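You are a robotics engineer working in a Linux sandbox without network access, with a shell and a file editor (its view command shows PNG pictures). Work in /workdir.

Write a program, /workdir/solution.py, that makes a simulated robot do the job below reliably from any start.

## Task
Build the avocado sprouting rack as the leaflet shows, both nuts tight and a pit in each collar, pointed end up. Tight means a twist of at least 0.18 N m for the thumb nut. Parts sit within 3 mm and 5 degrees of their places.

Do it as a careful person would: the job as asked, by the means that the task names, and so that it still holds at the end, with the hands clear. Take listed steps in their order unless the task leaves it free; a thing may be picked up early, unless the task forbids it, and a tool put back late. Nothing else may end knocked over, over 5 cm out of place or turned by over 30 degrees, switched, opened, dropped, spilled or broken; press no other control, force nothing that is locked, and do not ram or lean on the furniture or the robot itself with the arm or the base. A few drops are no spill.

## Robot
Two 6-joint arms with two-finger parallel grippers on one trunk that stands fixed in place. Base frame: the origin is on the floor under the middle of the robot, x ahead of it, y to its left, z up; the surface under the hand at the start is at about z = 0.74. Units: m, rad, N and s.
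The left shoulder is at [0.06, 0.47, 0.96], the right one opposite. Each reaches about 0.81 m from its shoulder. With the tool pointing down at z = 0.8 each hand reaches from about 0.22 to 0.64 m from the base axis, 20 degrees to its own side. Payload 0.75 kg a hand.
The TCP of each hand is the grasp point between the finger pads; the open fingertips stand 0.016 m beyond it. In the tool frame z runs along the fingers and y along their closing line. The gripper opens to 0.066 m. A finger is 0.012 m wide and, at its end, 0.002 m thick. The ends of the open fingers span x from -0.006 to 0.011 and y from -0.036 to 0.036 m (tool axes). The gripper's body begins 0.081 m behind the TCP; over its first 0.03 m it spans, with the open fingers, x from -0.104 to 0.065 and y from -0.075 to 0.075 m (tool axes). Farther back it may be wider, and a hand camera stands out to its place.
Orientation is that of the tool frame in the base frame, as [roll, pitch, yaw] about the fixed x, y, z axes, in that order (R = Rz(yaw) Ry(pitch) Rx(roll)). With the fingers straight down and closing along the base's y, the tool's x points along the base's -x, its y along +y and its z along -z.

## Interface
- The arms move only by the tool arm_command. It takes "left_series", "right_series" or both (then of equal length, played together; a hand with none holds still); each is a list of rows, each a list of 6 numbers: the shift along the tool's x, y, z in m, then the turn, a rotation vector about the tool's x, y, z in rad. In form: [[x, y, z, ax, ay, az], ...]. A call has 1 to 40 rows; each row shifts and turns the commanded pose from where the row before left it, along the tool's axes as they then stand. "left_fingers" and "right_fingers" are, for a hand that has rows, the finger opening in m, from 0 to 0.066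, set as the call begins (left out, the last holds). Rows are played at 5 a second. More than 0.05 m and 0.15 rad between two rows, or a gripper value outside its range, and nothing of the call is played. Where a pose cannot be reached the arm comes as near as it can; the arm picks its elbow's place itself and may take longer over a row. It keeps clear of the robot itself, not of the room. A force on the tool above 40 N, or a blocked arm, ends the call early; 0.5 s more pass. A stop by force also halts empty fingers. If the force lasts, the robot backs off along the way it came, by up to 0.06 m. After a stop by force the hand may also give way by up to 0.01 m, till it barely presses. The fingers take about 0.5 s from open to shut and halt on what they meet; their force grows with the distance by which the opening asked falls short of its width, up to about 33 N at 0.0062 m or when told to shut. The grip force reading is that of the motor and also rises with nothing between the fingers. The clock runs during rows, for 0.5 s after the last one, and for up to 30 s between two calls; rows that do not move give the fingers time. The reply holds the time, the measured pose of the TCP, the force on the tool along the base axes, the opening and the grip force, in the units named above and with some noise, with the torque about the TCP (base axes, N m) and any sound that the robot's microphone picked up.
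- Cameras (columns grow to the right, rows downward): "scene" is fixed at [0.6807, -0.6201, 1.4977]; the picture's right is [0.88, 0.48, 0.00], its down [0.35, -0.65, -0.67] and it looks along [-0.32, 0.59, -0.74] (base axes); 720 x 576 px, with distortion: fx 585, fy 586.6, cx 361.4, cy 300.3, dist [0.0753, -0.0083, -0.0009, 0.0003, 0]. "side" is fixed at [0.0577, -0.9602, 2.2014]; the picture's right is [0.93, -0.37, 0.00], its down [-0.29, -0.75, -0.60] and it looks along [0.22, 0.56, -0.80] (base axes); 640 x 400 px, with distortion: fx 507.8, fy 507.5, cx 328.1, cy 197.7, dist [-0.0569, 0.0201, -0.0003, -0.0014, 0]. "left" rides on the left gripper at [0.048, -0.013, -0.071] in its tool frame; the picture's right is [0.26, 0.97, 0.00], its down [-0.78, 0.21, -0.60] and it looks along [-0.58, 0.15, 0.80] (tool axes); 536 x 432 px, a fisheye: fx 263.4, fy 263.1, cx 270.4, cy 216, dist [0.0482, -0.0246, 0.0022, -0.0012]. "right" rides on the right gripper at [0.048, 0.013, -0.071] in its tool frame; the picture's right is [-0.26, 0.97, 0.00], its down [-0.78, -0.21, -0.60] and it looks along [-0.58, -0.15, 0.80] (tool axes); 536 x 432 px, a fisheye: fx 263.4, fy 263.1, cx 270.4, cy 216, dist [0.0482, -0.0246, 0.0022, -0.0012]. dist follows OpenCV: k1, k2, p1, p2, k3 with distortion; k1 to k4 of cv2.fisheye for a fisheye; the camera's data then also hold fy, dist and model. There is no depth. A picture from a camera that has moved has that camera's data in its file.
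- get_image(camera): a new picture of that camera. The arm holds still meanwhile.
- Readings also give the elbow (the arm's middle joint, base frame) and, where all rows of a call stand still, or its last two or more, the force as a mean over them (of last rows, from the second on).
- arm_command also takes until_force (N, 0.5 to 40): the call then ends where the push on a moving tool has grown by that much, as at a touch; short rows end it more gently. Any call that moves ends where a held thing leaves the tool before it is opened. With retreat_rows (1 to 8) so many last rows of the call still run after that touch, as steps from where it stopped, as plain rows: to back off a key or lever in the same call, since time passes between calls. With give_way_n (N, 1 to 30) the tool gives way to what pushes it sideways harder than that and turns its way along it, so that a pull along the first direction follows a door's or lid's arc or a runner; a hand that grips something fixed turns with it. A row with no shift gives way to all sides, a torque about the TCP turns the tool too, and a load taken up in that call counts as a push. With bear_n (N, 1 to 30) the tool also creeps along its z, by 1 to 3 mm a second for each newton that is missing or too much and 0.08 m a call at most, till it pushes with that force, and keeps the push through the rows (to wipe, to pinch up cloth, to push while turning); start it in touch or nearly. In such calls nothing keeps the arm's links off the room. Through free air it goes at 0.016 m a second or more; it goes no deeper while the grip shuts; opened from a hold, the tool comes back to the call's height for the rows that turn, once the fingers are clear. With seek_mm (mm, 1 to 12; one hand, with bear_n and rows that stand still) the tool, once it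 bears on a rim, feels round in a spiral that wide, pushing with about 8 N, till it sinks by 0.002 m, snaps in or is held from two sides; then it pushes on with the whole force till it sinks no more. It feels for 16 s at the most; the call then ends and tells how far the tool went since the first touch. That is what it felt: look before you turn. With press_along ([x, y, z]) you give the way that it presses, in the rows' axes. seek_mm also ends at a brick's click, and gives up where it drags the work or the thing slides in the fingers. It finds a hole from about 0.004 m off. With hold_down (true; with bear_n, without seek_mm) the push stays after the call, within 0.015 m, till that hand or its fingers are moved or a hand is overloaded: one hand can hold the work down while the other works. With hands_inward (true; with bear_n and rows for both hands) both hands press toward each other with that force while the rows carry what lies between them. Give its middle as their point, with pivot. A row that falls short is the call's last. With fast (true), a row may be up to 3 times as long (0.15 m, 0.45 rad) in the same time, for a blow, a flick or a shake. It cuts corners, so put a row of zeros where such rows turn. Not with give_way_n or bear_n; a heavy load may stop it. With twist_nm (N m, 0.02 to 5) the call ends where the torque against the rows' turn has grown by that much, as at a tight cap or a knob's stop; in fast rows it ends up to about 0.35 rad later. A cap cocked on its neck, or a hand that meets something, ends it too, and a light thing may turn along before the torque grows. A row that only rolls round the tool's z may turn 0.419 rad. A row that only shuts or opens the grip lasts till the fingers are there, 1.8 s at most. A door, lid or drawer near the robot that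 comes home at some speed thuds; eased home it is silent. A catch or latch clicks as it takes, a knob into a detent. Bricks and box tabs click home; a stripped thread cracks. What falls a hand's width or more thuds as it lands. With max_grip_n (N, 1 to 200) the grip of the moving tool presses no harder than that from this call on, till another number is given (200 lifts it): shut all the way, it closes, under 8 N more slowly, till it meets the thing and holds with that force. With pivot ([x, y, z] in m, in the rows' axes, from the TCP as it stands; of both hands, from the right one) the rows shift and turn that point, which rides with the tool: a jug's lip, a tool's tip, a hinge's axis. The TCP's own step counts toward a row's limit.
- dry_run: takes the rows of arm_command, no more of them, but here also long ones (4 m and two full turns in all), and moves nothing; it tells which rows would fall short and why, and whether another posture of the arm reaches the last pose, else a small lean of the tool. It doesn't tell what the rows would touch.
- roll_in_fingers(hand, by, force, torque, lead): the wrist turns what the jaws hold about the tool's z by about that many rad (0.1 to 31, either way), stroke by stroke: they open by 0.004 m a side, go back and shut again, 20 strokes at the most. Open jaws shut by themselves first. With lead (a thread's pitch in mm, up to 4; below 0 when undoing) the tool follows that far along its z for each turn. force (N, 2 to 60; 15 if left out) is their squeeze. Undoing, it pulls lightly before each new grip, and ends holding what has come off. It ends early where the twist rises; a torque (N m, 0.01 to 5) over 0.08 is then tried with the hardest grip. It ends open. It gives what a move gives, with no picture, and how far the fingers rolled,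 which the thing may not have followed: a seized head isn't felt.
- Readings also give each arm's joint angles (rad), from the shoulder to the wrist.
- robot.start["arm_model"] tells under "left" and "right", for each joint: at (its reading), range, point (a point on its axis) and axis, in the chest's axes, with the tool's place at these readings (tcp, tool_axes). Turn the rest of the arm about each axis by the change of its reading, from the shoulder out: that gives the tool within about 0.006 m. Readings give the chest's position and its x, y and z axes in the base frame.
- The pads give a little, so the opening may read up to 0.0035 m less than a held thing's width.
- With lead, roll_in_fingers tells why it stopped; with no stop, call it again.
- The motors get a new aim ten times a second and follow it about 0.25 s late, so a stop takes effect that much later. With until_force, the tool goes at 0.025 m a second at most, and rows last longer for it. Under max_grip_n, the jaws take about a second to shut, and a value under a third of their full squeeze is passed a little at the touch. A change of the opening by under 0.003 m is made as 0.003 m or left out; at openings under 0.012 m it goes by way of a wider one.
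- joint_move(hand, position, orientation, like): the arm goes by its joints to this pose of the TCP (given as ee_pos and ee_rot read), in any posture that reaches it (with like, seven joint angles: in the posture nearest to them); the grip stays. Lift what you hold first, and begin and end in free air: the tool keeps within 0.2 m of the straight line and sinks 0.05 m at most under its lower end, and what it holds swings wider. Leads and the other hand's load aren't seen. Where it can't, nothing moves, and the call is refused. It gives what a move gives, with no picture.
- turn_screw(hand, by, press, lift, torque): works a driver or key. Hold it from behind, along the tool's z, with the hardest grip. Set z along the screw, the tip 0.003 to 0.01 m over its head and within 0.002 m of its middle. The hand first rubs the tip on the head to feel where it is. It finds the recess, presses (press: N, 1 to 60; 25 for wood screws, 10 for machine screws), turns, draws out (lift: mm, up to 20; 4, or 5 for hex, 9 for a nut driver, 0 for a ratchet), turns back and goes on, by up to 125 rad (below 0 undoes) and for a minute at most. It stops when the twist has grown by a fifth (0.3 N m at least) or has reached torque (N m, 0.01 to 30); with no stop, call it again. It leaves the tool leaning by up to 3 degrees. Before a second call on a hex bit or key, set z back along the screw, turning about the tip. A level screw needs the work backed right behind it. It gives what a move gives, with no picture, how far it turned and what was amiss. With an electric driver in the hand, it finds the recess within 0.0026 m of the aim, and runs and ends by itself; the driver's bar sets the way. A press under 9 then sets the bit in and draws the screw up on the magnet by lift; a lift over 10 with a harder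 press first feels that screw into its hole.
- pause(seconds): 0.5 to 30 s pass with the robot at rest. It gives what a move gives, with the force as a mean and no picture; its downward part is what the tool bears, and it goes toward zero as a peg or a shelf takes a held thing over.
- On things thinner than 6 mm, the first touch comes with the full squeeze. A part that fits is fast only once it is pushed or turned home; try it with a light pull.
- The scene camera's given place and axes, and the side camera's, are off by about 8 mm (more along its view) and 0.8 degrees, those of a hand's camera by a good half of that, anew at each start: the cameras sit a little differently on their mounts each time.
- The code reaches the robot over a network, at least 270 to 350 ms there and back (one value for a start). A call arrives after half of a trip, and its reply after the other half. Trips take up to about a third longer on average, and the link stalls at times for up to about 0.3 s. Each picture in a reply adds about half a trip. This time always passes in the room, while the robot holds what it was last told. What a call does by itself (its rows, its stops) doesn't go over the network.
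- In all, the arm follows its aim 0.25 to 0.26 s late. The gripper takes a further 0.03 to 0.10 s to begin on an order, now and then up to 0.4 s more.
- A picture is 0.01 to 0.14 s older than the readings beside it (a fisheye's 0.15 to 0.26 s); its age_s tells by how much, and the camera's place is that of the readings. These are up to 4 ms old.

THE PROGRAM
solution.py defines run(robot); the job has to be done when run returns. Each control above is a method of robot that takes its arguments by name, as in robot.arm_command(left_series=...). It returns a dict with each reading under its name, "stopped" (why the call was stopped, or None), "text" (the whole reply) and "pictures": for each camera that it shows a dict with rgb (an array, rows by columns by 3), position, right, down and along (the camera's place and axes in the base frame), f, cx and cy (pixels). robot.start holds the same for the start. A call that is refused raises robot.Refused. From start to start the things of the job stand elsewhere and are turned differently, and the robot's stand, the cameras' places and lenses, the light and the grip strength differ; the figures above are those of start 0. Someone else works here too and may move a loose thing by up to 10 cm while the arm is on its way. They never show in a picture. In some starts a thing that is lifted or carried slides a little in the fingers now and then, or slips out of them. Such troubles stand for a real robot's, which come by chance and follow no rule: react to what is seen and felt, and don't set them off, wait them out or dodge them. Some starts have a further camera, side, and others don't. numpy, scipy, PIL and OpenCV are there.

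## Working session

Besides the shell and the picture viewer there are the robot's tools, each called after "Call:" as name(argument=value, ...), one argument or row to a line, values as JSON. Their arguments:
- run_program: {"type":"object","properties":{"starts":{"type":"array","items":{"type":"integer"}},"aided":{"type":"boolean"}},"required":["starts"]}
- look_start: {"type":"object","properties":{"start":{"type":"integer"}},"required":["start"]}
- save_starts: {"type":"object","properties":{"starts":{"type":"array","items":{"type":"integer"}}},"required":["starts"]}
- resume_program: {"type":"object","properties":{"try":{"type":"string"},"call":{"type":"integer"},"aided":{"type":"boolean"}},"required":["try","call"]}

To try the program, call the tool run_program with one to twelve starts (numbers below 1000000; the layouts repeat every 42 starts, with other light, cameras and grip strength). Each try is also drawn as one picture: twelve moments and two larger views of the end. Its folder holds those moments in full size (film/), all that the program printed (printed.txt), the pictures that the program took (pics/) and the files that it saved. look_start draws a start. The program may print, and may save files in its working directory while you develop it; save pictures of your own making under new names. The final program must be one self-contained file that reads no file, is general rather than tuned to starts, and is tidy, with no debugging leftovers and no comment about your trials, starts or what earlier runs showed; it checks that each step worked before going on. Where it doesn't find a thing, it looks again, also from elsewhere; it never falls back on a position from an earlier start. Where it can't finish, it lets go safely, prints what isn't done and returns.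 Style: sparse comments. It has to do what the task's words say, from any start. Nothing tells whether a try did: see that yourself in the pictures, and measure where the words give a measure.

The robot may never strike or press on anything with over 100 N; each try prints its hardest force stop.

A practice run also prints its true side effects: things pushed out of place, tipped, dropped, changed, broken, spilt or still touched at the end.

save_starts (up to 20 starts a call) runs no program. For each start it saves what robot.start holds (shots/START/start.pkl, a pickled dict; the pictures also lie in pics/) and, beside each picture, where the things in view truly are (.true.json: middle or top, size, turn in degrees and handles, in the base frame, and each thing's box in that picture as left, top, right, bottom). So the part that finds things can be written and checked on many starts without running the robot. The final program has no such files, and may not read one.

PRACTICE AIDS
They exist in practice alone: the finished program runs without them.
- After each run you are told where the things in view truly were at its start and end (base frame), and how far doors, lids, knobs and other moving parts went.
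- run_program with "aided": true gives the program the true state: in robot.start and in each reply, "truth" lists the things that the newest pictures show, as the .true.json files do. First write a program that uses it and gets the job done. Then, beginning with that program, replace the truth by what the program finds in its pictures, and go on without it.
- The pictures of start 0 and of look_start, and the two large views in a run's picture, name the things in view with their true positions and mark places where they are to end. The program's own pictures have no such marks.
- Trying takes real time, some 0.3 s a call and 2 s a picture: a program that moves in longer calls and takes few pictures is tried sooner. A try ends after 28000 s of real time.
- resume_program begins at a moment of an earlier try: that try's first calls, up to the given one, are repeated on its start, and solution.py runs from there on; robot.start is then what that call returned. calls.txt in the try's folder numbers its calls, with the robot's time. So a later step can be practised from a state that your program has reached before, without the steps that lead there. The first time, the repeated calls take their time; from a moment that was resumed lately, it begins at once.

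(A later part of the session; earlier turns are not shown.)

```bash
cd /workdir; cat src/k_job.py
```

```text
# ---------------------------------------------------------------- the job

# Tool poses (x, y towards the own side, z, heading, tilt) from which each hand surveys the table.
SURVEY = [(0.33, 0.17, 1.0, 0, 0), (0.33, 0.36, 0.98, 0, 0), (0.4, 0.42, 0.97, 50, 15), (0.52, 0.36, 0.98, -40, 10),
          (0.52, 0.25, 0.97, 10, 30), (0.4, 0.22, 0.96, 90, 0), (0.42, 0.1, 0.96, 120, 5), (0.45, 0.02, 0.95, 50, 35),
          (0.36, 0.0, 0.95, 10, 20), (0.34, 0.08, 0.95, -45, 0), (0.3, 0.2, 0.95, -90, 0), (0.3, 0.3, 0.95, -20, 25),
          (0.3, 0.28, 1.05, 40, -20), (0.45, 0.33, 0.95, 150, 0), (0.4, 0.15, 0.94, 70, 40), (0.34, 0.33, 1.0, 30, 0)]
PITCH = 1 * MM
TIGHT = 0.28
TROUBLES = 4


def lookouts(hand, swing=0):
    return [within_reach(hand, tool_pose([x, -SIDE[hand] * y, z], SIDE[hand] * (heading + swing) * DEG, tilt * DEG))
            for x, y, z, heading, tilt in SURVEY]


def ring(pose, radius, z=0.0):
    a = np.arange(8) * np.pi / 4
    return pose @ np.c_[radius * np.cos(a), radius * np.sin(a), np.full(8, z)]


class Job:
    def __init__(self, robot):
        self.rig, self.scene = Rig(robot), Scene()
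        self.arms, self.planner = self.rig.arms, Planner(self.scene)
        self.placed, self.tight, self.focus, self.troubles = {}, set(), None, 0

    def other(self, arm):
        return self.arms[OTHER[arm.hand]]

    def travel(self, arm, goal):
        arm.follow(self.planner.route(arm, goal, self.other(arm).limbs)[1], fingers=None if arm.held else OPEN)

    def park(self, arm):
        home = tool_pose([0.3, -0.38 * SIDE[arm.hand], 1.02], 0)
        if not arm.held and norm(home.minus(arm.pose)) > 0.03:
            self.travel(arm, home)

    def look(self, arm):
        return View(self.rig.picture(arm.hand), arm)

    def tour(self, arm, poses):
        views = []
        self.park(self.other(arm))
        for pose in poses:
            with contextlib.suppress(NoWay):
                self.travel(arm, pose)
                views.append(self.look(arm))
        return views

    def survey(self):
        """Calibrates the arms and finds all parts, looking from other angles while some are missing."""
        views = []
        for arm in self.arms.values():
            arm.move(tool_pose([*arm.pose.p[:2], max(1.02, arm.pose.p[2])], 0))
        for swing in (0, -25, 25):
            views += [view for hand, arm in self.arms.items() for view in self.tour(arm, lookouts(hand, swing))]
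            landmarks = Calibration(views, {hand: arm.errors for hand, arm in self.arms.items()}).points
            for hand, arm in self.arms.items():
                own = [view for view in views if view.hand == hand]
                arm.white = table_colour(own)
                for view in own:
                    view.white = arm.white
            self.scene.discover(views)
            if not self.scene.lost:
                return self.scene.map(views, landmarks)
        raise Failed(f"not found: {', '.join(thing.kind for thing in self.scene.lost)}")

    def look_again(self):
        """Checks the parts round the place of a trouble, and searches ever farther for those that are gone."""
        def remoteness(option):
            offset = (option[1] @ option[0].errors.mount).inv @ self.focus
            return norm(offset) + 0.4 * norm(unit(offset) - unit(np.array([0, -0.3, 1])))

        scene, views, swing = self.scene, [], (int(self.troubles) % 3 - 1) * 20
        options = sorted(((arm, pose) for arm in self.arms.values() if not arm.held for pose in lookouts(arm.hand, swing)), key=remoteness)
        for batch in (options[:4], options[4:12], options[12:]):
            for arm in self.arms.values():
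                poses = [pose for owner, pose in batch if owner is arm]
                views += self.tour(arm, poses) if poses else []
            scene.review(scene.of("base"), views)
            scene.discover(views)
            if scene.of("base"):
                held = [arm.held for arm in self.arms.values()]
                scene.review([t for t in scene.things if t.kind not in ("base", "holder") and t not in held and not scene.bears(t)], views)
                scene.discover(views)
                scene.discover(views, fallen=True)
            if not scene.lost:
                break

    def measure(self, arm, seat, watcher=None):
        """Finds how the held part sits in the fingers and where its seat is."""
        views = [self.look(a) for a in (arm, watcher) if a]
        thing, tool, best = arm.held, arm.errors.tool(views[0].q), (0, None)
        thing.pose = tool @ arm.hold.inv
        if seat.supports:
            self.scene.align(views)
        for scale in (1, 2.5, 6):
            thing.pose = tool @ arm.hold.inv
            roots = {support: standing(support) for support in seat.supports}
            roots[thing] = spread([1.5 * scale, 0.6, 1.5 * scale], [0.8, 2 * scale, 0.8], tool.R, thing.pose.p - tool @ PAD)
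            self.scene.fit(roots, views)
            if thing.present and thing.support > best[0] + 0.04:
                best = thing.support, thing.pose
            if best[0] > 0.56:
                break
        absent = [thing] * (best[1] is None) + [support for support in seat.supports if support.gone]
        if absent:
            raise Failed(f"the {absent[0].kind} is not where it should be")
        thing.pose, arm.hold = best[1], best[1].inv @ tool

    def spy(self, thing, root, views, supports=()):
        if supports or thing.seat:
            self.scene.align(views)
        self.scene.fit({**{support: standing(support) for support in supports}, thing: root}, views)
        if not thing.present:
            raise Failed(f"the {thing.kind} is not where it should be")

    def grip(self, arm, thing, hold, force):
        arm.fingers(0, 6, max_grip_n=force)
        say('    shut', arm.width, arm.reading('grip_force'))  # dev
        if abs(arm.width - span(thing.shape, hold)) > 5 * MM:
            raise Failed(f"the fingers missed the {thing.kind}")

    def reach(self, arm, thing, hold):
        """Brings the open fingers down round a part."""
        self.focus, tool = thing.middle, thing.pose @ hold
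        above = (thing.pose @ thing.shape.hull)[:, 2].max() + 0.022 - (tool @ TIP)[2]
        self.park(self.other(arm))
        self.travel(arm, within_reach(arm.hand, tool.shifted(UP * above)))
        self.spy(thing, standing(thing), [self.look(arm)])
        tool = thing.pose @ hold
        close = within_reach(arm.hand, tool.shifted(UP * (above - 0.015)))
        arm.move(close, 0.01, fingers=opening(span(thing.shape, hold)))
        arm.settle(close, 2 * MM, tries=3)
        arm.move(tool.shifted(UP * 2 * MM), 0.008)
        arm.settle(tool.shifted(UP * MM), 0.9 * MM, tries=5)

    def pick(self, arm, thing, hold):
        self.reach(arm, thing, hold)
        self.grip(arm, thing, hold, GRIPS[thing.shape].force)
        off = (arm.pose.inv @ (thing.pose @ hold @ PAD))[1]
        arm.held, arm.hold, thing.seat = thing, thing.pose.inv @ arm.pose @ Pose([0, off, 0]), None
        self.lift(arm)

    def lift(self, arm):
        """Draws the held part straight up till it is free."""
        points, heights = arm.held.pose @ arm.held.shape.hull, np.arange(0.025, 0.11, 0.01)
        free = (z for z in heights if self.scene.clearance(points + UP * z, without=[arm.held]) > 4 * MM)
        arm.rise(next(free, heights[0]), 0.005)

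    def deliver(self, arm, stops):
        thing = arm.held
        cost, seat, turned = self.planner.delivery(arm.hand, thing, arm.hold, stops)
        if seat is None:
            raise Failed(f"the {thing.kind} cannot be set down as it is held")
        say(f'  deliver {thing.kind} by {arm.hand} to', (seat.pose.p / MM).round(), f'cost {cost:.1f}')  # dev

        def goal(height):
            return (seat.pose @ turned @ arm.hold).shifted(UP * height)

        self.focus = seat.pose.p
        self.park(self.other(arm))
        self.travel(arm, within_reach(arm.hand, goal(max(seat.depth + 0.012, 0.036 * bool(seat.supports)))))
        watcher = self.watch(arm, seat, goal) if seat.supports else None
        self.measure(arm, seat, watcher)
        self.insert(arm, seat, goal, watcher)
        self.release(arm)
        thing.pose = seat.pose @ turned
        root = spread([1.5, 1.5, 2], 3, lever=thing.pose.p - thing.middle)
        self.spy(thing, root, [self.look(a) for a in (arm, watcher) if a], seat.supports)
        off = thing.pose.minus(seat.pose @ turned)  # dev
        say('  placed off', (off[:3] / MM).round(1), (off[3:] / DEG).round(1))  # dev
        if seat.supports:
            off, lean = seat.miss(thing)
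            if off > 3 * MM or lean > (10 if thing.shape is NUT else 4) * DEG:
                self.troubles += 0.5
                return print(f"The {thing.kind} sits {off / MM:.1f} mm and {lean / DEG:.1f} degrees off: setting it anew.")
            thing.seat = seat
            if thing.shape is not PIT:
                thing.pose = upright([*thing.middle[:2], seat.pose.p[2]], thing.pose.yaw)

    def watch(self, arm, seat, goal):
        """Brings the free hand to where it sees the part go in."""
        thing, watcher = arm.held, self.other(arm)
        others = [Thing("hand", gripper(66), goal(z)) for z in (seat.depth + 0.005, 0, 0.04, 0.08)] + arm.limbs
        if thing.shape is RAIL:
            place = seat.pose @ Pose([-np.sign(arm.hold.p[0] + SIDE[arm.hand] * MM) * SOCKETS[1] * MM, 0, 0])
        else:
            place = seat.pose
        points = np.vstack([ring(place, min(thing.shape.box[1, 1], 0.02), seat.depth + z) for z in (2 * MM, 0.02)])
        eyes = [] if thing.shape is RAIL else [goal(seat.depth) @ arm.errors.mount.p]
        slope = 15 if thing.shape is PIT else 30
        watcher.follow(self.planner.viewpoint(watcher, points, [thing, *seat.supports], others, eyes, slope))
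        return watcher

    def insert(self, arm, seat, goal, watcher):
        """Lowers the held part; where it catches, lifts it a little, looks, and aims anew."""
        thing, level = arm.held, seat.depth
        feet = np.array([[x * MM, 0, 0] for x in (SOCKETS if thing.shape is RAIL else [0])])
        for attempt in range(12):
            if seat.supports:
                arm.move(goal(level + 5 * MM), 0.005)
                arm.settle(goal(level + 5 * MM), 2 * seat.aim, arm.hold.inv @ feet, 3)
                self.measure(arm, seat, watcher)
            astray = rot_z(2.4 * attempt)[:, 0] * seat.aim * (attempt > 1)
            arm.settle(goal(level + 3 * MM).shifted(astray), seat.aim, arm.hold.inv @ feet)
            self.sink(arm, goal(0).shifted(astray), level, seat.press)
            if not seat.supports:
                return
            self.measure(arm, seat, watcher)
            gap = (thing.pose @ feet)[:, 2].max() - seat.pose.p[2]
            say('    gap', ((thing.pose @ feet - seat.pose @ (feet * np.sign(thing.pose.R[:, 0] @ seat.pose.R[:, 0]))) / MM).round(1).ravel())  # dev
            if gap < np.clip(seat.depth / 3, 1.4 * MM, 2.5 * MM):
                return
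            level = seat.depth if gap > seat.depth - 4 * MM else gap
        raise Failed(f"the {thing.kind} does not go in")

    def sink(self, arm, bottom, level, press):
        """Goes down by steps, till the part meets something."""
        calm = arm.reading("contact_force")[2]
        steps = sorted({h for h in (level - 5 * MM, level - 11 * MM, level - 17 * MM, min(level - 5 * MM, 6 * MM)) if h > 3 * MM})
        for height in steps[::-1] + [-press, -press - 2 * MM]:
            arm.move(bottom.shifted(UP * height), 0.003, free=False)
            left, push = arm.pose @ PAD - bottom @ PAD, arm.reading("contact_force")[2] - calm
            say(f'    sunk to {height / MM:.0f}:', (left / MM).round(1), round(push, 1), arm.reading('contact_force'))  # dev
            if push > 5 or left[2] < 0.3 * MM:
                break
        arm.relax()

    def release(self, arm):
        thing, arm.held = arm.held, None
        arm.fingers(opening(arm.width))
        self.leave(arm, thing)

    def leave(self, arm, thing):
        arm.rise((thing.pose @ thing.shape.hull)[:, 2].max() + 0.01 - (arm.pose @ TIP)[2], 0.008)
        arm.rise(0.012, fingers=OPEN)

    def bring(self, name, seat):
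        """Takes a part one leg of the way to its seat."""
        for arm in self.arms.values():
            if arm.held:
                thing = arm.held
                stops = self.planner.stops(thing, seat)[thing.kind != name[0]:]
                break
        else:
            loose = sorted((thing for thing in self.scene.of(name[0]) if not thing.seat), key=lambda t: norm(t.pose.p - seat.pose.p))
            for thing in loose:
                stops = self.planner.stops(thing, seat)
                cost, hand, hold = self.planner.pick(thing, stops)
                if hand:
                    break
            else:
                raise Failed(f"no hand can bring a {name[0]} to its place")
            say(f'pick {name[0]} by {hand} cost {cost:.1f} tilt {180 - hold.lean / DEG:.0f} heading {(thing.pose @ hold).yaw / DEG % 360 - 180:.0f}')  # dev
            arm = self.arms[hand]
            self.pick(arm, thing, hold)
        self.deliver(arm, stops)
        if thing.seat:
            self.placed[name] = thing

    def tighten(self, nut):
        """Runs a nut down with a light grip that slips at the end, then twists it tight with a hard one."""
        hand, hold, headings = self.planner.stroke(nut)
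        say(f'tighten by {hand} tilt {180 - hold.lean / DEG:.0f} arc {len(headings) * 5 - 5}')  # dev
        arm, arc = self.arms[hand], headings[0] - headings[-1]
        pace = 0.3 if hold.lean > 3.1 else 0.15

        def tools(first, last, step, sink=0.0):
            shares = np.linspace(0, 1, 2 + int(abs(last - first) / step))[1:]
            return [upright(nut.pose.p - UP * sink * share, first + (last - first) * share) @ hold for share in shares]

        nut.pose = upright(nut.pose.p, headings[0])
        self.reach(arm, nut, hold)
        post, height, snug, twist, unseen = nut.seat.supports[0], 93 * MM, False, TIGHT, 0
        for _ in range(int(12 * 2 * np.pi / arc) + 10):
            self.grip(arm, nut, hold, 200 if snug else GRIPS[NUT].force)
            angle = min(arc, 1) if snug else arc
            path = tools(headings[0], headings[0] - angle, 0.03 if snug else pace, 0.6 * MM + PITCH * angle / (2 * np.pi))
            try:
                arm.trace(path, free=False, fast=not snug, twist_nm=twist if snug else 0.13)
                twist, tight, snug = max(twist - 0.02 * snug, 0.21), False, False
            except Twisted:
                tight, snug = snug, True
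            say('    stroke', snug, tight, arm.reading('torque'), arm.reading('contact_force'), ((arm.pose.inv @ (nut.pose @ hold @ PAD) - PAD) / MM).round(1))  # dev
            arm.fingers(NUT_OPENING)
            arm.rest()
            turned = wrap(headings[0] - arc / 2 - (arm.pose @ hold.inv).yaw) + arc / 2
            views = [self.look(arm)] if tight else []
            arm.trace(tools(headings[0] - turned, headings[0], pace), fast=True)
            height, unseen = max(height - PITCH * turned / (2 * np.pi), 87 * MM), unseen + turned
            nut.pose = nut.pose.shifted(UP * (post.pose.p[2] + height - nut.pose.p[2]))
            if snug or unseen > 3:
                self.spy(nut, spread([1, 1, 1 if tight else 0.03], 0.3), [self.look(arm)] + views)
                unseen = 0
                say('    height', ((post.pose.inv @ nut.pose.p) / MM).round(1))  # dev
            if tight:
                break
            arm.settle(upright(nut.pose.p, headings[0]) @ hold, 1.5 * MM, PAD[None], 3)
        self.leave(arm, nut)
        if not tight:
            raise Failed("the nut does not get tight")
        self.tight.add(nut)

    def seats(self):
        """The leaflet's steps in their order; each seat is worked out when its turn has come."""
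        base, placed = self.scene.of("base")[0], self.placed
        for x in SOCKETS:
            yield ("post", x), Seat(base, {base: (x, 0, 6.5)}, 15, 0.7)
        yield ("rail", 0), Seat(base, {placed["post", x]: (0, 0, 75) for x in SOCKETS}, 22, 0.8)
        rail = placed["rail", 0]
        for x in SOCKETS:
            yield ("nut", x), Seat(base, {placed["post", x]: (0, 0, 87 if placed.get(("nut", x)) in self.tight else 93)}, 4, 0.7)
        for x in SLOTS:
            way = np.sign(rail.pose.R[:, 0] @ base.pose.R[:, 0])
            yield ("vase", x), Seat(base, {base: (x, 0, 16), rail: (way * x, 0, -65.5)}, 77, 0.9)
        for x, colour in zip(SLOTS, COLLARS):
            yield (colour, x), Seat(base, {placed["vase", x]: (0, 0, 102)}, 8, 1)
        for i in (1, 2, 0, 3):
            yield ("pit", SLOTS[i]), Seat(base, {placed[COLLARS[i], SLOTS[i]]: (0, 0, 7)}, 2, 0.6, 0.5)

    def advance(self):
        """Works on the first step that is not done; False where there is none."""
        checkpoint(self)  # dev
        for name, seat in self.seats():
            thing = self.placed.get(name)
            if not (thing and thing.seat):
                self.placed.pop(name, None)
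                self.bring(name, seat)
                return True
            if thing.shape is NUT and thing not in self.tight:
                self.tighten(thing)
                return True
        return False

    def recover(self):
        for arm in self.arms.values():
            arm.rest()
            if arm.held and arm.width < 0.012:
                self.focus = np.r_[arm.held.middle[:2], self.scene.table]
                self.scene.lose(arm.held)
                arm.held = None
            if arm.held:
                self.lift(arm)
            elif arm.pose.p[2] < self.scene.table + 0.2:
                arm.fingers(arm.width + 0.012 * (0.012 < arm.width and arm.reading("grip_force") > 5))
            arm.rise(max(self.scene.table + 0.2 - arm.pose.p[2], 0), 0.01)
        self.look_again()

    def build(self):
        if self.scene.bare is None:  # dev
            self.survey()
        trouble = None
        while self.troubles < TROUBLES:
            try:
                if trouble:
                    self.recover()
                    trouble = None
                if not self.advance():
                    return
            except Failed as failure:
                trouble, self.troubles = failure, self.troubles + 1
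                print(f"Trouble: {trouble}.")
                say('TROUBLE', trouble)  # dev
        raise trouble or Failed('too many troubles')
```

```bash
cd /workdir; cat src/j_plan.py src/g_fit.py
```

```text
# ---------------------------------------------------------------- planning

REACH = 0.595
PAD = np.array([3.2, 0, 10.7]) * MM
NEVER = 1e3
NUT_OPENING = 0.042

Grip = collections.namedtuple("Grip", "height force ways")
GRIPS = {POST: Grip(42, 200, 4), RAIL: Grip(9.5, 200, 1), NUT: Grip(15, 15, 24), VASE: Grip(96, 15, 24),
         COLLAR: Grip(17, 15, 24), PIT: Grip(22, 15, 24)}


def holds(shape):
    """Tool poses in a part's frame, one of each kind that its symmetry tells apart."""
    places = itertools.product((-146, -66, 0, 66, 146), (-90, 90)) if shape is RAIL else [(0, 0)]
    return [tool_pose(np.array([x, 0, GRIPS[shape].height]) * MM, heading * DEG, tilt * DEG) @ Pose(-PAD)
            for x, heading in places for tilt in (0, 10, 20, 25, 30, 35, 40, 45, 50)]


def span(shape, hold):
    """A part's width between the pads."""
    across = np.arange(-33, 33.1, 0.5) * MM
    distance = shape.distance(hold @ (PAD + across[:, None] * [0, 1, 0]), holes=shape is RAIL)
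    return np.ptp(across[distance < max(distance.min(), 0) + 0.3 * MM])


def opening(width):
    return min(round(width / MM) + 16, 66) * MM


def strain(hand, pose):
    """The cost of an arm's posture: stretched, near a joint's end, or with a straight wrist."""
    q = inverse(hand, pose)
    reach = norm(pose.p - pose.R[:, 2] * HAND - shoulder(hand))
    if q is None or reach > REACH:
        return NEVER
    room = min(*(q - Q_LOW), *(Q_HIGH - q))
    return NEVER if room < 0 else (max(reach - 0.56, 0) / 0.025) ** 2 + (max(0.4 - room, 0) / 0.23) ** 2 + 0.04 * q[5] ** 2


def forearm(hand, q):
    return Thing("arm", LIMB, Pose(chain(hand, q)[1][2], rot_z(q[0]) @ rot_y(q[1] + q[2])))


def within_reach(hand, pose):
    """The pose, drawn towards the shoulder as far as the arm's length asks."""
    wrist = pose.p - pose.R[:, 2] * HAND - shoulder(hand)
    beyond = norm(wrist[:2]) - np.sqrt(max((REACH + 2 * MM) ** 2 - wrist[2] ** 2, 0))
    return pose.shifted(-unit(wrist * [1, 1, 0]) * max(beyond, 0))


class Planner:
    def __init__(self, scene):
        self.scene = scene

    def best_turn(self, hand, thing, pose, hold, lift):
        """The cheapest of the turns about its axis with which a hold reaches a part at a pose, and its cost."""
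        grip, width = GRIPS[thing.shape], span(thing.shape, hold)
        turns = [upright((0, 0, 0), a) for a in np.arange(grip.ways) * 2 * np.pi / grip.ways]
        tools = [pose @ turned @ hold for turned in turns]
        costs = [max(strain(hand, tool), strain(hand, tool.shifted(UP * lift))) + ((np.pi - tool.lean) / 0.6) ** 2 for tool in tools]
        best, bulk = (NEVER, None), gripper(round(opening(width) / MM))
        for i in np.argsort(costs):
            if costs[i] >= best[0]:
                break
            gap = self.scene.clearance(tools[i] @ bulk.points, bulk.room, [thing])
            if gap > 1.2 * MM:
                best = min(best, (costs[i] + 3 * (max(0.012 - gap, 0) / 0.008) ** 2, turns[i]), key=lambda b: b[0])
        return best

    def taking(self, hand, thing, pose, hold):
        return self.best_turn(hand, thing, pose, hold, 0.025)

    def setting(self, hand, thing, seat, hold):
        cost, turned = self.best_turn(hand, thing, seat.pose, hold, seat.depth + 0.012)
        return cost + (norm(hold @ PAD * [1, 1, 0]) / 0.08) ** 2 * bool(seat.supports), turned

    def stops(self, thing, seat):
        """The seat itself, and places to set a part down on the way, each with the cost of the way on."""
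        finals = [(self.setting(hand, thing, seat, hold)[0], hand, hold) for hand in SIDE for hold in holds(thing.shape)]
        finals = sorted((f for f in finals if f[0] < NEVER), key=lambda f: f[0])[:4]
        stops = [(0, seat)]
        for spot in (Spot(Pose(place, seat.pose.R)) for place in self.scene.spots(thing)):
            costs = [cost + self.taking(hand, thing, spot.pose, hold)[0] for cost, hand, hold in finals]
            stops.append((4 + min(costs, default=NEVER), spot))
        return [stop for stop in stops if stop[0] < NEVER]

    def delivery(self, hand, thing, hold, stops, limit=NEVER):
        """The cost of the best stop for a part that is held so, the stop, and the part's turn there."""
        best = (limit, None, None)
        for onward, stop in sorted(stops, key=lambda s: s[0]):
            if onward < best[0]:
                cost, turned = self.setting(hand, thing, stop, hold)
                best = min(best, (cost + onward, stop, turned), key=lambda b: b[0])
        return best

    def pick(self, thing, stops):
        """The hand, and its pose in the part's frame, with which the way to the seat costs least."""
        best = (NEVER, None, None)
        for hand in SIDE:
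            for hold in holds(thing.shape):
                cost, turned = self.taking(hand, thing, thing.pose, hold)
                if cost < best[0]:
                    cost += self.delivery(hand, thing, hold, stops, best[0] - cost)[0] + 1e-6
                    best = min(best, (cost, hand, turned @ hold), key=lambda b: b[0])
        return best

    def stroke(self, nut):
        """The hand that can turn a nut farthest at a time, its hold, and the headings of one clockwise stroke."""
        best, bulk = (0, None), gripper(round(NUT_OPENING / MM))
        for hand, hold in itertools.product(SIDE, holds(NUT)):
            def free(heading):
                tool = upright(nut.pose.p, heading) @ hold
                return strain(hand, tool) < 2.5 and self.scene.clearance(tool @ bulk.points, bulk.room, [nut]) > 2 * MM

            ahead, steps = np.arctan2(*(nut.pose.p - shoulder(hand))[1::-1]), np.arange(0, 135, 5) * DEG
            headings = [*itertools.takewhile(free, ahead + steps)][::-1] + [*itertools.takewhile(free, ahead - steps)][1:]
            best = max(best, (len(headings) * hold.lean ** 3, hand, hold, headings), key=lambda b: b[0])
        if best[1] is None or len(best[3]) < 6:
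            raise Failed("no hand can turn the nut")
        return best[1:]

    def route(self, arm, goal, others):
        """Joint angles that lead out, up, across and in to a pose, and by how much they fall short of the room wanted."""
        points, room = arm.bulk()

        def gap(q):
            at = np.vstack([arm.errors.tool(q) @ points, forearm(arm.hand, q).pose @ LIMB.points[::5]])
            return self.scene.clearance(at, np.r_[room, np.zeros(len(at) - len(room))], [arm.held], others)

        @functools.cache
        def leg(pose, level, way):
            aside = (0 * UP, -0.08 * pose.R[:, 2], 0.12 * unit((shoulder(arm.hand) - pose.p) * [1, 1, 0]))[way]
            out = pose.shifted(aside)
            rise = max(self.scene.table + level - (out @ points)[:, 2].min(), 0)
            poses = [pose.shifted(aside * share) for share in np.linspace(0, 1, 5 * bool(way), endpoint=False)]
            poses += [out.shifted(UP * z) for z in np.linspace(0, rise, 1 + int(rise / 0.02 + 0.9))]
            path = [arm.errors.joints(within_reach(arm.hand, p), None) for p in poses]
            if any(q is None for q in path) or abs(np.diff(path, axis=0)).max(initial=0) > 1:
                return NEVER, path
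            gaps = np.array([gap(q) for q in path])
            wanted = np.minimum(0.016, gaps[0] + 3 * MM * np.arange(len(path))) - 2 * MM
            return (wanted - gaps).max() + (NEVER if gaps.min() < min(gaps[0] - MM, MM) else 0), path

        start, best = arm.pose, (0.012, None)
        near = norm(goal.p - start.p) < 0.03 and norm(goal.minus(start)[3:]) < 0.2
        ways = [(0, 0)] if arm.held else sorted(itertools.product(range(3), repeat=2), key=sum)
        for (out, into), level in itertools.product(ways, (0, 0.135, 0.16, 0.19, 0.22, 0.26, 0.1, 0.07)[0 if near else 1:]):
            (short, first), (shorter, last) = leg(start, level, out), leg(goal, level, into)
            if max(short, shorter) < best[0]:
                first = [arm.q] + first[1:]
                across = np.linspace(first[-1], last[-1], 2 + int(abs(first[-1] - last[-1]) @ [12, 9, 7, 4, 4, 4]))[1:-1]
                short = max(short, shorter, *((0.004 if near else 0.014) - gap(q) for q in across))
                best = min(best, (short, [*first[1:], *across, *last[::-1]]), key=lambda b: b[0])
                if short < best[0] + 1e-9: told = (level, out, into)  # dev
                if short < MM:
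                    break
        if best[1] is None:
            raise NoWay(f"the {arm.hand} hand finds no free way")
        say(f'    route {arm.hand} level {told[0]} slack {-best[0] / MM:.0f} rows {len(best[1])} ways {told[1:]}')  # dev
        return best

    def viewpoint(self, arm, points, subjects=(), others=(), eyes=(), slope=30):
        """The way to where a hand camera sees points from close by, and across the lines from other eyes."""
        mount, centre, options = arm.errors.mount, points.mean(0), []
        for dip, droop in itertools.product((15, 30, 45, 60), (-15, 0, 15)):
            level = tool_pose((0, 0, 0), 0, (54 - dip + droop) * DEG).R
            aim = np.arctan2(*(level @ mount.R[:, 2])[1::-1])
            for bearing, distance in itertools.product(np.arange(0, 360, 20) * DEG, (0.15, 0.18, 0.22, 0.28)):
                sight, R = rot_z(bearing) @ rot_y(dip * DEG)[:, 0], rot_z(bearing - aim) @ level
                pose = Pose(centre - distance * sight - R @ mount.p, R)
                alike = sum((sight @ unit(centre - eye)) ** 2 for eye in eyes)
                cost = strain(arm.hand, pose) + distance / 0.05 + ((dip - slope) / 20) ** 2 + abs(droop) / 40 + 4 * alike
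                options.append((cost, pose))
        best, bulk = (NEVER, None), gripper(66)
        blocks = [thing for thing in self.scene.things if thing not in subjects] + list(others[:1])
        for cost, pose in sorted(options, key=lambda o: o[0]):
            if cost >= best[0]:
                break
            if self.scene.clearance(pose @ bulk.points, bulk.room, also=others) > 0.018:
                cost += 10 * np.any([thing.hides(points, pose @ mount.p) for thing in blocks], 0).mean()
                if cost < best[0]:
                    with contextlib.suppress(NoWay):
                        short, path = self.route(arm, pose, others)
                        best = min(best, (cost + max(short - MM, 0) / MM, path), key=lambda b: b[0])
        if best[1] is None:
            raise NoWay(f"the {arm.hand} hand finds no place to look from")
        return best[1]


# ---------------------------------------------------------------- fitting shapes to pictures

DICE = np.random.default_rng(0).normal(size=(1500, 6)) * np.linspace(0, 1.3, 1500)[:, None]


def spread(shift, angle, frame=np.eye(3), lever=np.zeros(3)):
    """Square root of a pose's covariance, from spreads in mm and degrees along a frame's axes and about a pivot."""
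    root = np.kron(np.eye(2), frame) * np.r_[np.ones(3) * shift * MM, np.ones(3) * angle * DEG]
    root[:3] += np.cross(root[3:], lever, axis=0)
    return root


class Thing:
    def __init__(self, kind, shape, pose):
        self.kind, self.shape, self.pose = kind, shape, pose
        self.support = self.seen = self.tint = 0.0
        self.seat = None

    @property
    def middle(self):
        return self.pose @ self.shape.box.mean(0)

    @property
    def present(self):
        """Whether the last fit met its edges and its colour."""
        return self.seen >= 25 and self.support > (0.35 if self.tint > 0.15 else 0.55)

    @property
    def gone(self):
        """Whether the last fit clearly missed it."""
        return self.seen >= 80 and self.support < (0.3 if self.tint > 0.1 else 0.5)

    def distance(self, points):
        return self.shape.distance(self.pose.inv @ points)

    def hides(self, points, eye):
        return self.shape.hides(self.pose.inv @ points, self.pose.inv @ eye)

    def outline(self, view, others=(), most=260):
        """Points and tangents, in its own frame, of the edges that a view should show."""
        shape, eye = self.shape, self.pose.inv @ view.pose.p
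        at = shape.outline(eye)
        at = at[view.shows(view.project(self.pose @ shape.points[at]))]
        rays = eye - shape.points[at]
        pixels = view.focal[0] * shape.lengths[at] * norm(np.cross(shape.tangents[at], rays)) / norm(rays) ** 2
        at = at[np.diff(np.cumsum(pixels) // max(2.5, pixels.sum() / most), prepend=0) > 0]
        for thing in [self, view.blocked] + [t for t in others if t is not self]:
            at = at[~thing.hides(self.pose @ shape.points[at], view.pose.p)]
        return shape.points[at], shape.tangents[at]

    def edges(self, view, outline, reach):
        return Edges(view, self.pose @ outline[0], outline[1] @ self.pose.R.T, reach)

    def outlines(self, views, others):
        found = [(view, self.outline(view, others)) for view in views]
        return [(view, outline) for view, outline in found if len(outline[0]) >= 6]


def search(thing, views, root, others=()):
    """Moves a thing to where its edges best meet those in the pictures, trying poses all over the given spread."""
    start = thing.pose
    for scale in (1, 0.5, 0.22, 0.1):
        trials = scale * DICE @ root.T
        score = -0.5 * (np.linalg.solve(root, (trials + thing.pose.minus(start)).T) ** 2).sum(0)
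        for view, outline in thing.outlines(views, others):
            outline = [o[::1 + len(o) // 130] for o in outline]
            shifts = thing.edges(view, outline, 1).by_pose(thing.pose.p) @ trials.T
            size = np.percentile(abs(shifts[:, -100:]), 70)
            reach = int(min(3 * size + 3, 60))
            contrast = thing.edges(view, outline, reach).contrast
            merit = cv2.GaussianBlur(contrast ** 2 / (contrast ** 2 + 0.12 ** 2), (0, 1), max(0.6, size / 7))
            merit = np.pad(merit - merit.mean(1, keepdims=True), ((0, 0), (1, 1)))
            at = np.clip(shifts + reach + 2.5, 0, 2 * reach + 4).astype(int)
            score += 0.7 * np.take_along_axis(merit, at, 1).sum(0)
        thing.pose = thing.pose.plus(trials[score.argmax()])


def refine(roots, views, others=()):
    """Fits things, each within its spread, to the edges; all views but the first may give way a little."""
    bodies = list(roots) + list(views)
    before = [b.pose for b in bodies]
    loose = [*roots.values(), spread(0.01, 0.01), *[spread(1.5, 0.25)] * (len(views) - 1)]
    prior = block_diag(*[np.linalg.inv(root @ root.T) for root in loose])
    for reach in (6, 4, 3, 3, 3):
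        if reach != 4:
            outlines = {thing: thing.outlines(views, others) for thing in roots}
        normal, gradient = prior.copy(), prior @ np.concatenate([b.pose.minus(p) for b, p in zip(bodies, before)])
        for i, thing in enumerate(roots):
            thing.support = thing.seen = 0
            for view, outline in outlines[thing]:
                edges = thing.edges(view, outline, reach)
                offset, strength = edges.nearest()
                J = np.hstack([edges.by_pose(thing.pose.p), -edges.by_pose(view.pose.p)])
                weight = 0.3 * strength / (0.4 ** 2 + (1.5 * offset / reach) ** 2) / (1 + (offset / reach) ** 2 * 4)
                at = np.r_[6 * i + np.arange(6), 6 * bodies.index(view) + np.arange(6)]
                normal[np.ix_(at, at)] += J.T * weight @ J
                gradient[at] -= J.T @ (weight * offset)
                thing.support += (strength * np.exp(-offset ** 2)).sum()
                thing.seen += len(offset)
            thing.support /= max(thing.seen, 1)
        for body, step in zip(bodies, np.linalg.solve(normal, -gradient).reshape(-1, 6)):
            body.pose = body.pose.plus(step)
```

```bash
cd /workdir; cat src/f_shapes.py src/f_shapez.py src/h_find.py
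```

```text
# ---------------------------------------------------------------- shapes

class Sweep:
    """A solid or a hole whose section, round, square or a board's, grows by a margin that changes with height."""

    def __init__(self, section, profile, x=0.0, hole=False):
        self.section, self.x, self.hole = section, x * MM, hole
        self.margin, self.z = np.array(profile, float).T * MM
        self.board = None if isinstance(section, str) else np.array(section, float) * MM

    def ring(self):
        if self.board is not None:
            half = np.vstack([self.board[::-1], self.board * [-1, 1]])
            points = np.vstack([half, -half])
            a = unit(np.roll(points, -1, 0) - points)[:, ::-1] * [1, -1]
            b = np.roll(a, 1, 0)
            return points, (a + b) / (1 + (a * b).sum(1))[:, None]
        if self.section == "square":
            return np.zeros((4, 2)), np.array([[1.0, 1], [-1, 1], [-1, -1], [1, -1]])
        a = np.linspace(0, 2 * np.pi, 48, endpoint=False)
        return np.zeros((48, 2)), np.c_[np.cos(a), np.sin(a)] * 1.001

    def edges(self):
        """Both ends of each edge and the normals of the faces that meet in it."""
        points, outward = self.ring()
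        flat = points + outward * self.margin[:, None, None] + [self.x, 0]
        corners = np.dstack([flat, np.broadcast_to(self.z[:, None], flat.shape[:2])])
        onward = np.roll(corners, -1, 1)
        faces = unit(np.cross(onward[:-1] - corners[1:], onward[1:] - corners[:-1])) * (-1 if self.hole else 1)
        cap = np.broadcast_to(UP, faces[:1].shape)
        capped = np.concatenate([-cap, faces, cap])
        rings = np.stack([corners, onward, capped[:-1], capped[1:]], 2)
        seams = np.stack([corners[:-1], corners[1:], faces, np.roll(faces, 1, 1)], 2)
        return np.concatenate([rings, seams]).reshape(-1, 4, 3)

    def distance(self, points):
        x, y, z = abs(points[..., 0] - self.x), abs(points[..., 1]), points[..., 2]
        if self.board is not None:
            side = np.maximum(y - np.interp(x, *self.board.T), x - self.board[-1, 0])
        else:
            side = np.maximum(x, y) if self.section == "square" else np.hypot(x, y)
        side = side - np.interp(z, self.z, self.margin)
        ends = np.maximum(self.z[0] - z, z - self.z[-1])
        if self.hole:
            return np.maximum(side, ends - MM)
        return np.hypot(np.maximum(side, 0), np.maximum(ends, 0)) + np.minimum(np.maximum(side, ends), 0)


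class Shape:
    """A part, standing on z = 0, with points along all its edges."""

    def __init__(self, *sweeps, spacing=2 * MM):
        self.sweeps = sweeps
        edges = np.concatenate([s.edges() for s in sweeps])
        length = norm(edges[:, 1] - edges[:, 0])
        count = np.ceil(length / spacing).astype(int)
        a, b, *normals = np.repeat(edges, count, 0).transpose(1, 0, 2)
        share = np.concatenate([(np.arange(n) + 0.5) / n for n in count])
        self.points, self.tangents, self.normals = a + share[:, None] * (b - a), unit(b - a), np.array(normals)
        self.lengths = np.repeat(length / count, count)
        self.sharp = (self.normals[0] * self.normals[1]).sum(1) < np.cos(35 * DEG)
        self.box = np.array([self.points.min(0), self.points.max(0)])
        self.height = self.box[1, 2]
        self.hull = self.points[np.unique(self.points // (6 * MM), axis=0, return_index=True)[1]]
        inside = np.random.default_rng(0).uniform(*self.box, (3000, 3))
        self.inside = inside[self.distance(inside) < -MM][:100]

    def distance(self, points, holes=True):
        d = np.min([s.distance(points) for s in self.sweeps if not s.hole], 0)
        return np.max([d] + [-s.distance(points) for s in self.sweeps if s.hole and holes], 0)

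    def outline(self, eye):
        """Indices of the points on creases that face the eye and on the silhouette."""
        front = np.einsum("kni,ni->kn", self.normals, eye - self.points) > 0
        return np.flatnonzero((front[0] != front[1]) | (self.sharp & front[0]))

    def hides(self, points, eye):
        rays, enter, leave = crossing(self.box, points, eye)
        hidden = enter < leave
        steps = enter[hidden, None] + (leave - enter)[hidden, None] * np.linspace(0, 1, 20) ** 1.5
        hidden[hidden] = (self.distance(points[hidden, None] + steps[..., None] * rays[hidden, None]) < -0.25 * MM).any(1)
        return hidden


def crossing(box, points, eye):
    """The rays from points to the eye, and where they enter and leave a box."""
    rays = unit(eye - points)
    bounds = (box[:, None] - points) / (rays + 1e-12)
    return rays, np.maximum(bounds.min(0).max(1), 1.2 * MM), np.minimum(bounds.max(0).min(1), norm(eye - points))


class Gripper:
    """A gripper's bulk at an opening in mm: boxes, and points on them with the room that each needs."""

    BODY = np.array([[[-22, -77, -97], [30, 77, -73]], [[30, -32, -100], [66, 32, -69]], [[-104, -28, -138], [-60, 28, -94]],
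                     [[-60, -25, -133], [20, 25, -97]], [[-45, -45, -245], [45, 45, -132]]]) * MM

    def __init__(self, opening):
        corners = finger_corners(opening * MM)
        rings = np.linspace(corners[:, :-1], corners[:, 1:], 4, axis=2)
        slices = np.concatenate([rings[:, :, :-1], rings[:, :, 1:]], 3).reshape(-1, 8, 3)
        self.boxes = np.concatenate([self.BODY, np.stack([slices.min(1), slices.max(1)], 1)])
        self.box = np.array([self.boxes.min((0, 1)), self.boxes.max((0, 1))])
        points = [np.linspace(rings, np.roll(rings, 1, 3), 3, endpoint=False).reshape(-1, 3)]
        for low, high in self.BODY:
            inside = np.stack(np.meshgrid(*(np.linspace(a, b, 2 + int((b - a) / 0.016)) for a, b in zip(low, high))), -1)
            points.append(inside[((inside == low) | (inside == high)).any(-1)])
        self.points = np.concatenate(points)
        self.room = np.interp(self.points[:, 2], [-0.07, -0.02, 0.01], [7 * MM, 1.5 * MM, 0])

    def distance(self, points):
        beyond = np.maximum(self.boxes[:, 0] - points[:, None], points[:, None] - self.boxes[:, 1])
        return norm(np.maximum(beyond, 0)).min(1)

    def hides(self, points, eye):
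        return np.any([np.less(*crossing(box + [[-1.5 * MM], [1.5 * MM]], points, eye)[1:]) for box in self.boxes], 0)


gripper = functools.cache(Gripper)


SLOTS = np.array([-99, -33, 33, 99])
SOCKETS = np.array([-152, 152])

# In mm, as the cameras see them: chamfers are left out.
BASE = Shape(Sweep([(164, 39), (168.2, 37.9), (171.3, 34.8), (172.4, 30.6)], [(0, 0), (0, 20.7)]),
             *(Sweep("round", [(23.5, 16), (23.5, 20.7)], x, hole=True) for x in SLOTS),
             *(Sweep("square", [(7.5, 5.5), (7.5, 20.7)], x, hole=True) for x in SOCKETS))
RAIL = Shape(Sweep([(118, 29.9), (140, 14.9), (166, 14.9), (170, 10.8)], [(0, 0.5), (0, 10.6)]),
             *(Sweep("round", [(23, 0.5), (23, 10.6)], x, hole=True) for x in SLOTS),
             *(Sweep("round", [(3.3, 0.5), (3.3, 10.6)], x, hole=True) for x in SOCKETS))
POST = Shape(Sweep("square", [(6.8, 0.3), (6.8, 15), (9.8, 15), (9.8, 74.3)]), Sweep("round", [(2.5, 74.3), (2.5, 96)]))
LIMB = Shape(Sweep("round", [(40, 0), (40, 320)]), spacing=40 * MM)
HOLDER = Shape(Sweep([(60, 20), (60.1, 19.9)], [(0, -4), (0, 15)]))
NUT = Shape(Sweep("round", [(8.3, 0), (8.3, 7.2), (12.2, 7.2), (12.2, 19.7)]), Sweep("round", [(3.1, 0), (3.1, 19.7)], hole=True))
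VASE = Shape(Sweep("round", [(21.9, 0), (21.9, 109.7)]), Sweep("round", [(19.8, 5), (19.8, 109.7)], hole=True))
COLLAR = Shape(Sweep("round", [(17.4, 0), (17.4, 8.2), (27.5, 8.2), (27.5, 19.6)]),
               Sweep("round", [(12.7, 0), (12.7, 10), (21.2, 19.6)], hole=True))
PIT = Shape(Sweep("round", [(7, 0), (12.4, 2.5), (15.5, 7), (17.1, 12), (17.5, 18), (16.6, 25), (13.6, 32), (9.2, 38.5),
                            (4.8, 42.5), (1, 44.5)]))


# ---------------------------------------------------------------- finding things

# Each material's range of tones (log red/green, log blue/green, log green, all against the table's), and its blur.
TONES = {"table": ((0, 0, 0.1), (0.02, 0, -0.3), 0.04),
         "base": ((0.12, -0.08, -0.6), (0.14, -0.1, -1.2), 0.05),
         "rail": ((0.36, -0.23, -0.6), (0.5, -0.39, -1.3), 0.045),
         "post": ((0.43, -0.56, -0.45), (0.51, -0.7, -0.85), 0.045),
         "nut": ((0.38, -0.9, 0), (0.5, -1.5, -0.8), 0.16),
         "vase": ((-0.3, -0.3, -0.9), (0.08, -0.5, -0.7), 0.17),
         "pit": ((0.52, -0.47, -0.6), (0.59, -0.63, -1.1), 0.045),
         "red": ((0.8, -0.2, -0.7), (1.5, -0.55, -1.5), 0.15),
         "blue": ((0, 0.27, -0.5), (-0.45, 0.58, -1.15), 0.11),
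         "yellow": ((0.33, -0.9, 0), (0.4, -2.2, -0.4), 0.14),
         "white": ((0.13, -0.1, 0.3), (0.17, -0.15, 0.1), 0.045)}
COLLARS = ("yellow", "blue", "white", "red")
SHAPES = {"base": BASE, "rail": RAIL, "post": POST, "nut": NUT, "vase": VASE, "pit": PIT, **dict.fromkeys(COLLARS, COLLAR)}
CELL = 2.5 * MM


def grid(low, high, z, cell=CELL):
    x, y = np.meshgrid(np.arange(low[0], high[0], cell), np.arange(low[1], high[1], cell), indexing="ij")
    return np.dstack([x, y, np.full_like(x, z)])


def table_colour(views):
    points = grid((0.38, -0.2), (0.62, 0.2), TABLE, 0.01).reshape(-1, 3)
    colours = np.concatenate([v.colours(v.project(points))[v.shows(v.project(points))] for v in views])
    blue = colours[:, 2] - colours[:, 0] / 2
    return np.median(colours[blue > np.median(blue)], 0)


def likeness(kind, points, views, others=(), slack=1):
    """How much, from 0 to 1, the pictures show a material at each point."""
    a, b, blur = TONES[kind]
    scale = np.array([blur, blur, 0.25]) * slack
    flat = points.reshape(-1, 3)
    total, count = np.zeros(len(flat)), np.full(len(flat), 0.1)
    for view in views:
        offset = flat - view.pose.p
        at = np.flatnonzero((offset @ view.pose.R[:, 2] > 0.4 * norm(offset)) & (norm(offset) < 0.45))
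        pixels = view.project(flat[at])
        shown = view.shows(pixels)
        for thing in others:
            shown[shown] = ~thing.hides(flat[at[shown]], view.pose.p)
        at = at[shown]
        light = np.log((view.colours(pixels[shown]) + 8) / (view.white + 8))
        tone, line = (light[:, [0, 2, 1]] - light[:, 1:2] * [1, 1, 0] - a) / scale, np.subtract(b, a) / scale
        miss = tone - np.clip(tone @ line / (line @ line), 0, 1)[:, None] * line
        weight = (0.25 / np.maximum(norm(offset[at]), 0.15)) ** 2
        total[at] += weight * np.exp(-0.5 * (miss ** 2).sum(1))
        count[at] += weight
    return (total / count).reshape(points.shape[:-1])


def stances(kind, fallen=False):
    """The ways a thing can rest on z = 0."""
    shape = SHAPES[kind]
    if kind in ("base", "rail"):
        return [upright((0, 0, 0), a * DEG) for a in range(-180, 0, 4)]
    if not fallen:
        return [upright((0, 0, 0), a * DEG) for a in range(0, 90 if kind == "post" else 1, 15)]
    side = Pose((-shape.height / 2, 0, shape.box[1, 0]), rot_y(np.pi / 2))
    return [upright((0, 0, 0), a * DEG) @ side for a in range(0, 360, 15)] + [Pose((0, 0, shape.height), rot_y(np.pi))]


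def candidates(kind, poses, views, low, high, count):
    """The poses, shifted over a part of the table, at which a thing's colour fills its shape and ends there."""
    shape, maps, scores = SHAPES[kind], {}, []
    for pose in poses:
        corners = pose @ shape.points[::5]
        bottom, top = corners[:, 2].min(), corners[:, 2].max()
        radius = (abs(corners[:, :2]).max(0) // CELL + 6) * CELL
        score, levels = 1, (0.8,) if top - bottom < 0.03 else (0.08, 0.5, 0.92) if top > 0.845 else (0.3, 0.7)
        for z in (round(bottom + share * (top - bottom), 3) for share in levels):
            if z not in maps:
                maps[z] = likeness(kind, grid(low, high, z), views)
            distance = shape.distance(pose.inv @ grid(-radius, radius + CELL / 2, z), holes=kind != "vase")
            inside, around = distance < 0, (distance > 3 * MM) & (distance < 12 * MM)
            pattern = inside / inside.sum() - around / around.sum()
            score = score * np.maximum(cv2.filter2D(maps[z], -1, pattern, borderType=cv2.BORDER_CONSTANT), 0) ** (1 / len(levels))
        scores.append(score)
    best, which, found = np.max(scores, 0), np.argmax(scores, 0), []
    places = grid(low, high, 0)
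    while len(found) < count and best.max() > 0.04:
        at = np.unravel_index(best.argmax(), best.shape)
        found.append((best[at], poses[which[at]].shifted(places[at])))
        best[norm(places - places[at]) < max(0.018, shape.box[1, 1])] = 0
    return found


def nearest(views, point, count=8):
    """Copies of the closest views that show a point."""
    showing = [view for view in views if view.shows(view.project(point))]
    return [copy.copy(view) for view in sorted(showing, key=lambda view: norm(view.pose.p - point))[:count]]


def tint(thing, views, others):
    """How much the pictures show a thing's colour where it is thought to be."""
    shares = likeness(thing.kind, thing.pose @ thing.shape.inside, views, [t for t in others if t is not thing], 2)
    return np.sort(shares)[len(shares) // 2:].mean()


def find(kind, poses, views, low, high, others, count=1):
    """Up to so many things of a kind, apart from the ones that are known."""
    found = []
    for _, pose in candidates(kind, poses, views, low, high, 2 * count + 6):
        known, tries = others + found, []
        for yaw in (0, 30, -30) if kind == "post" and pose.lean < 0.5 else (0,):
            thing = Thing(kind, SHAPES[kind], Pose(pose.p, rot_z(yaw * DEG) @ pose.R))
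            close, lever = nearest(views, thing.middle), thing.pose.p - thing.middle
            if len(close) >= 3 and not overlaps(thing, known):
                tilt = 0.5 if pose.lean < 0.5 else 5
                search(thing, close, spread([7, 7, 4], [tilt, tilt, 8], lever=lever), known)
                refine({thing: spread(3, [2 * tilt, 2 * tilt, 3], lever=lever)}, close, known)
                thing.tint = tint(thing, close, known)  # dev
                if thing.support > 0.42 and tint(thing, close, known) > 0.45 and not overlaps(thing, known):
                    tries.append(thing)
        found += sorted(tries, key=lambda t: -t.support)[:1]
        if len(found) == count:
            break
    return found


def overlaps(thing, others):
    points = thing.pose @ thing.shape.inside
    return any((other.shape.distance(other.pose.inv @ points, holes=other.shape in (BASE, RAIL)) < 0).mean() > 0.35
               for other in others if other is not thing)
```

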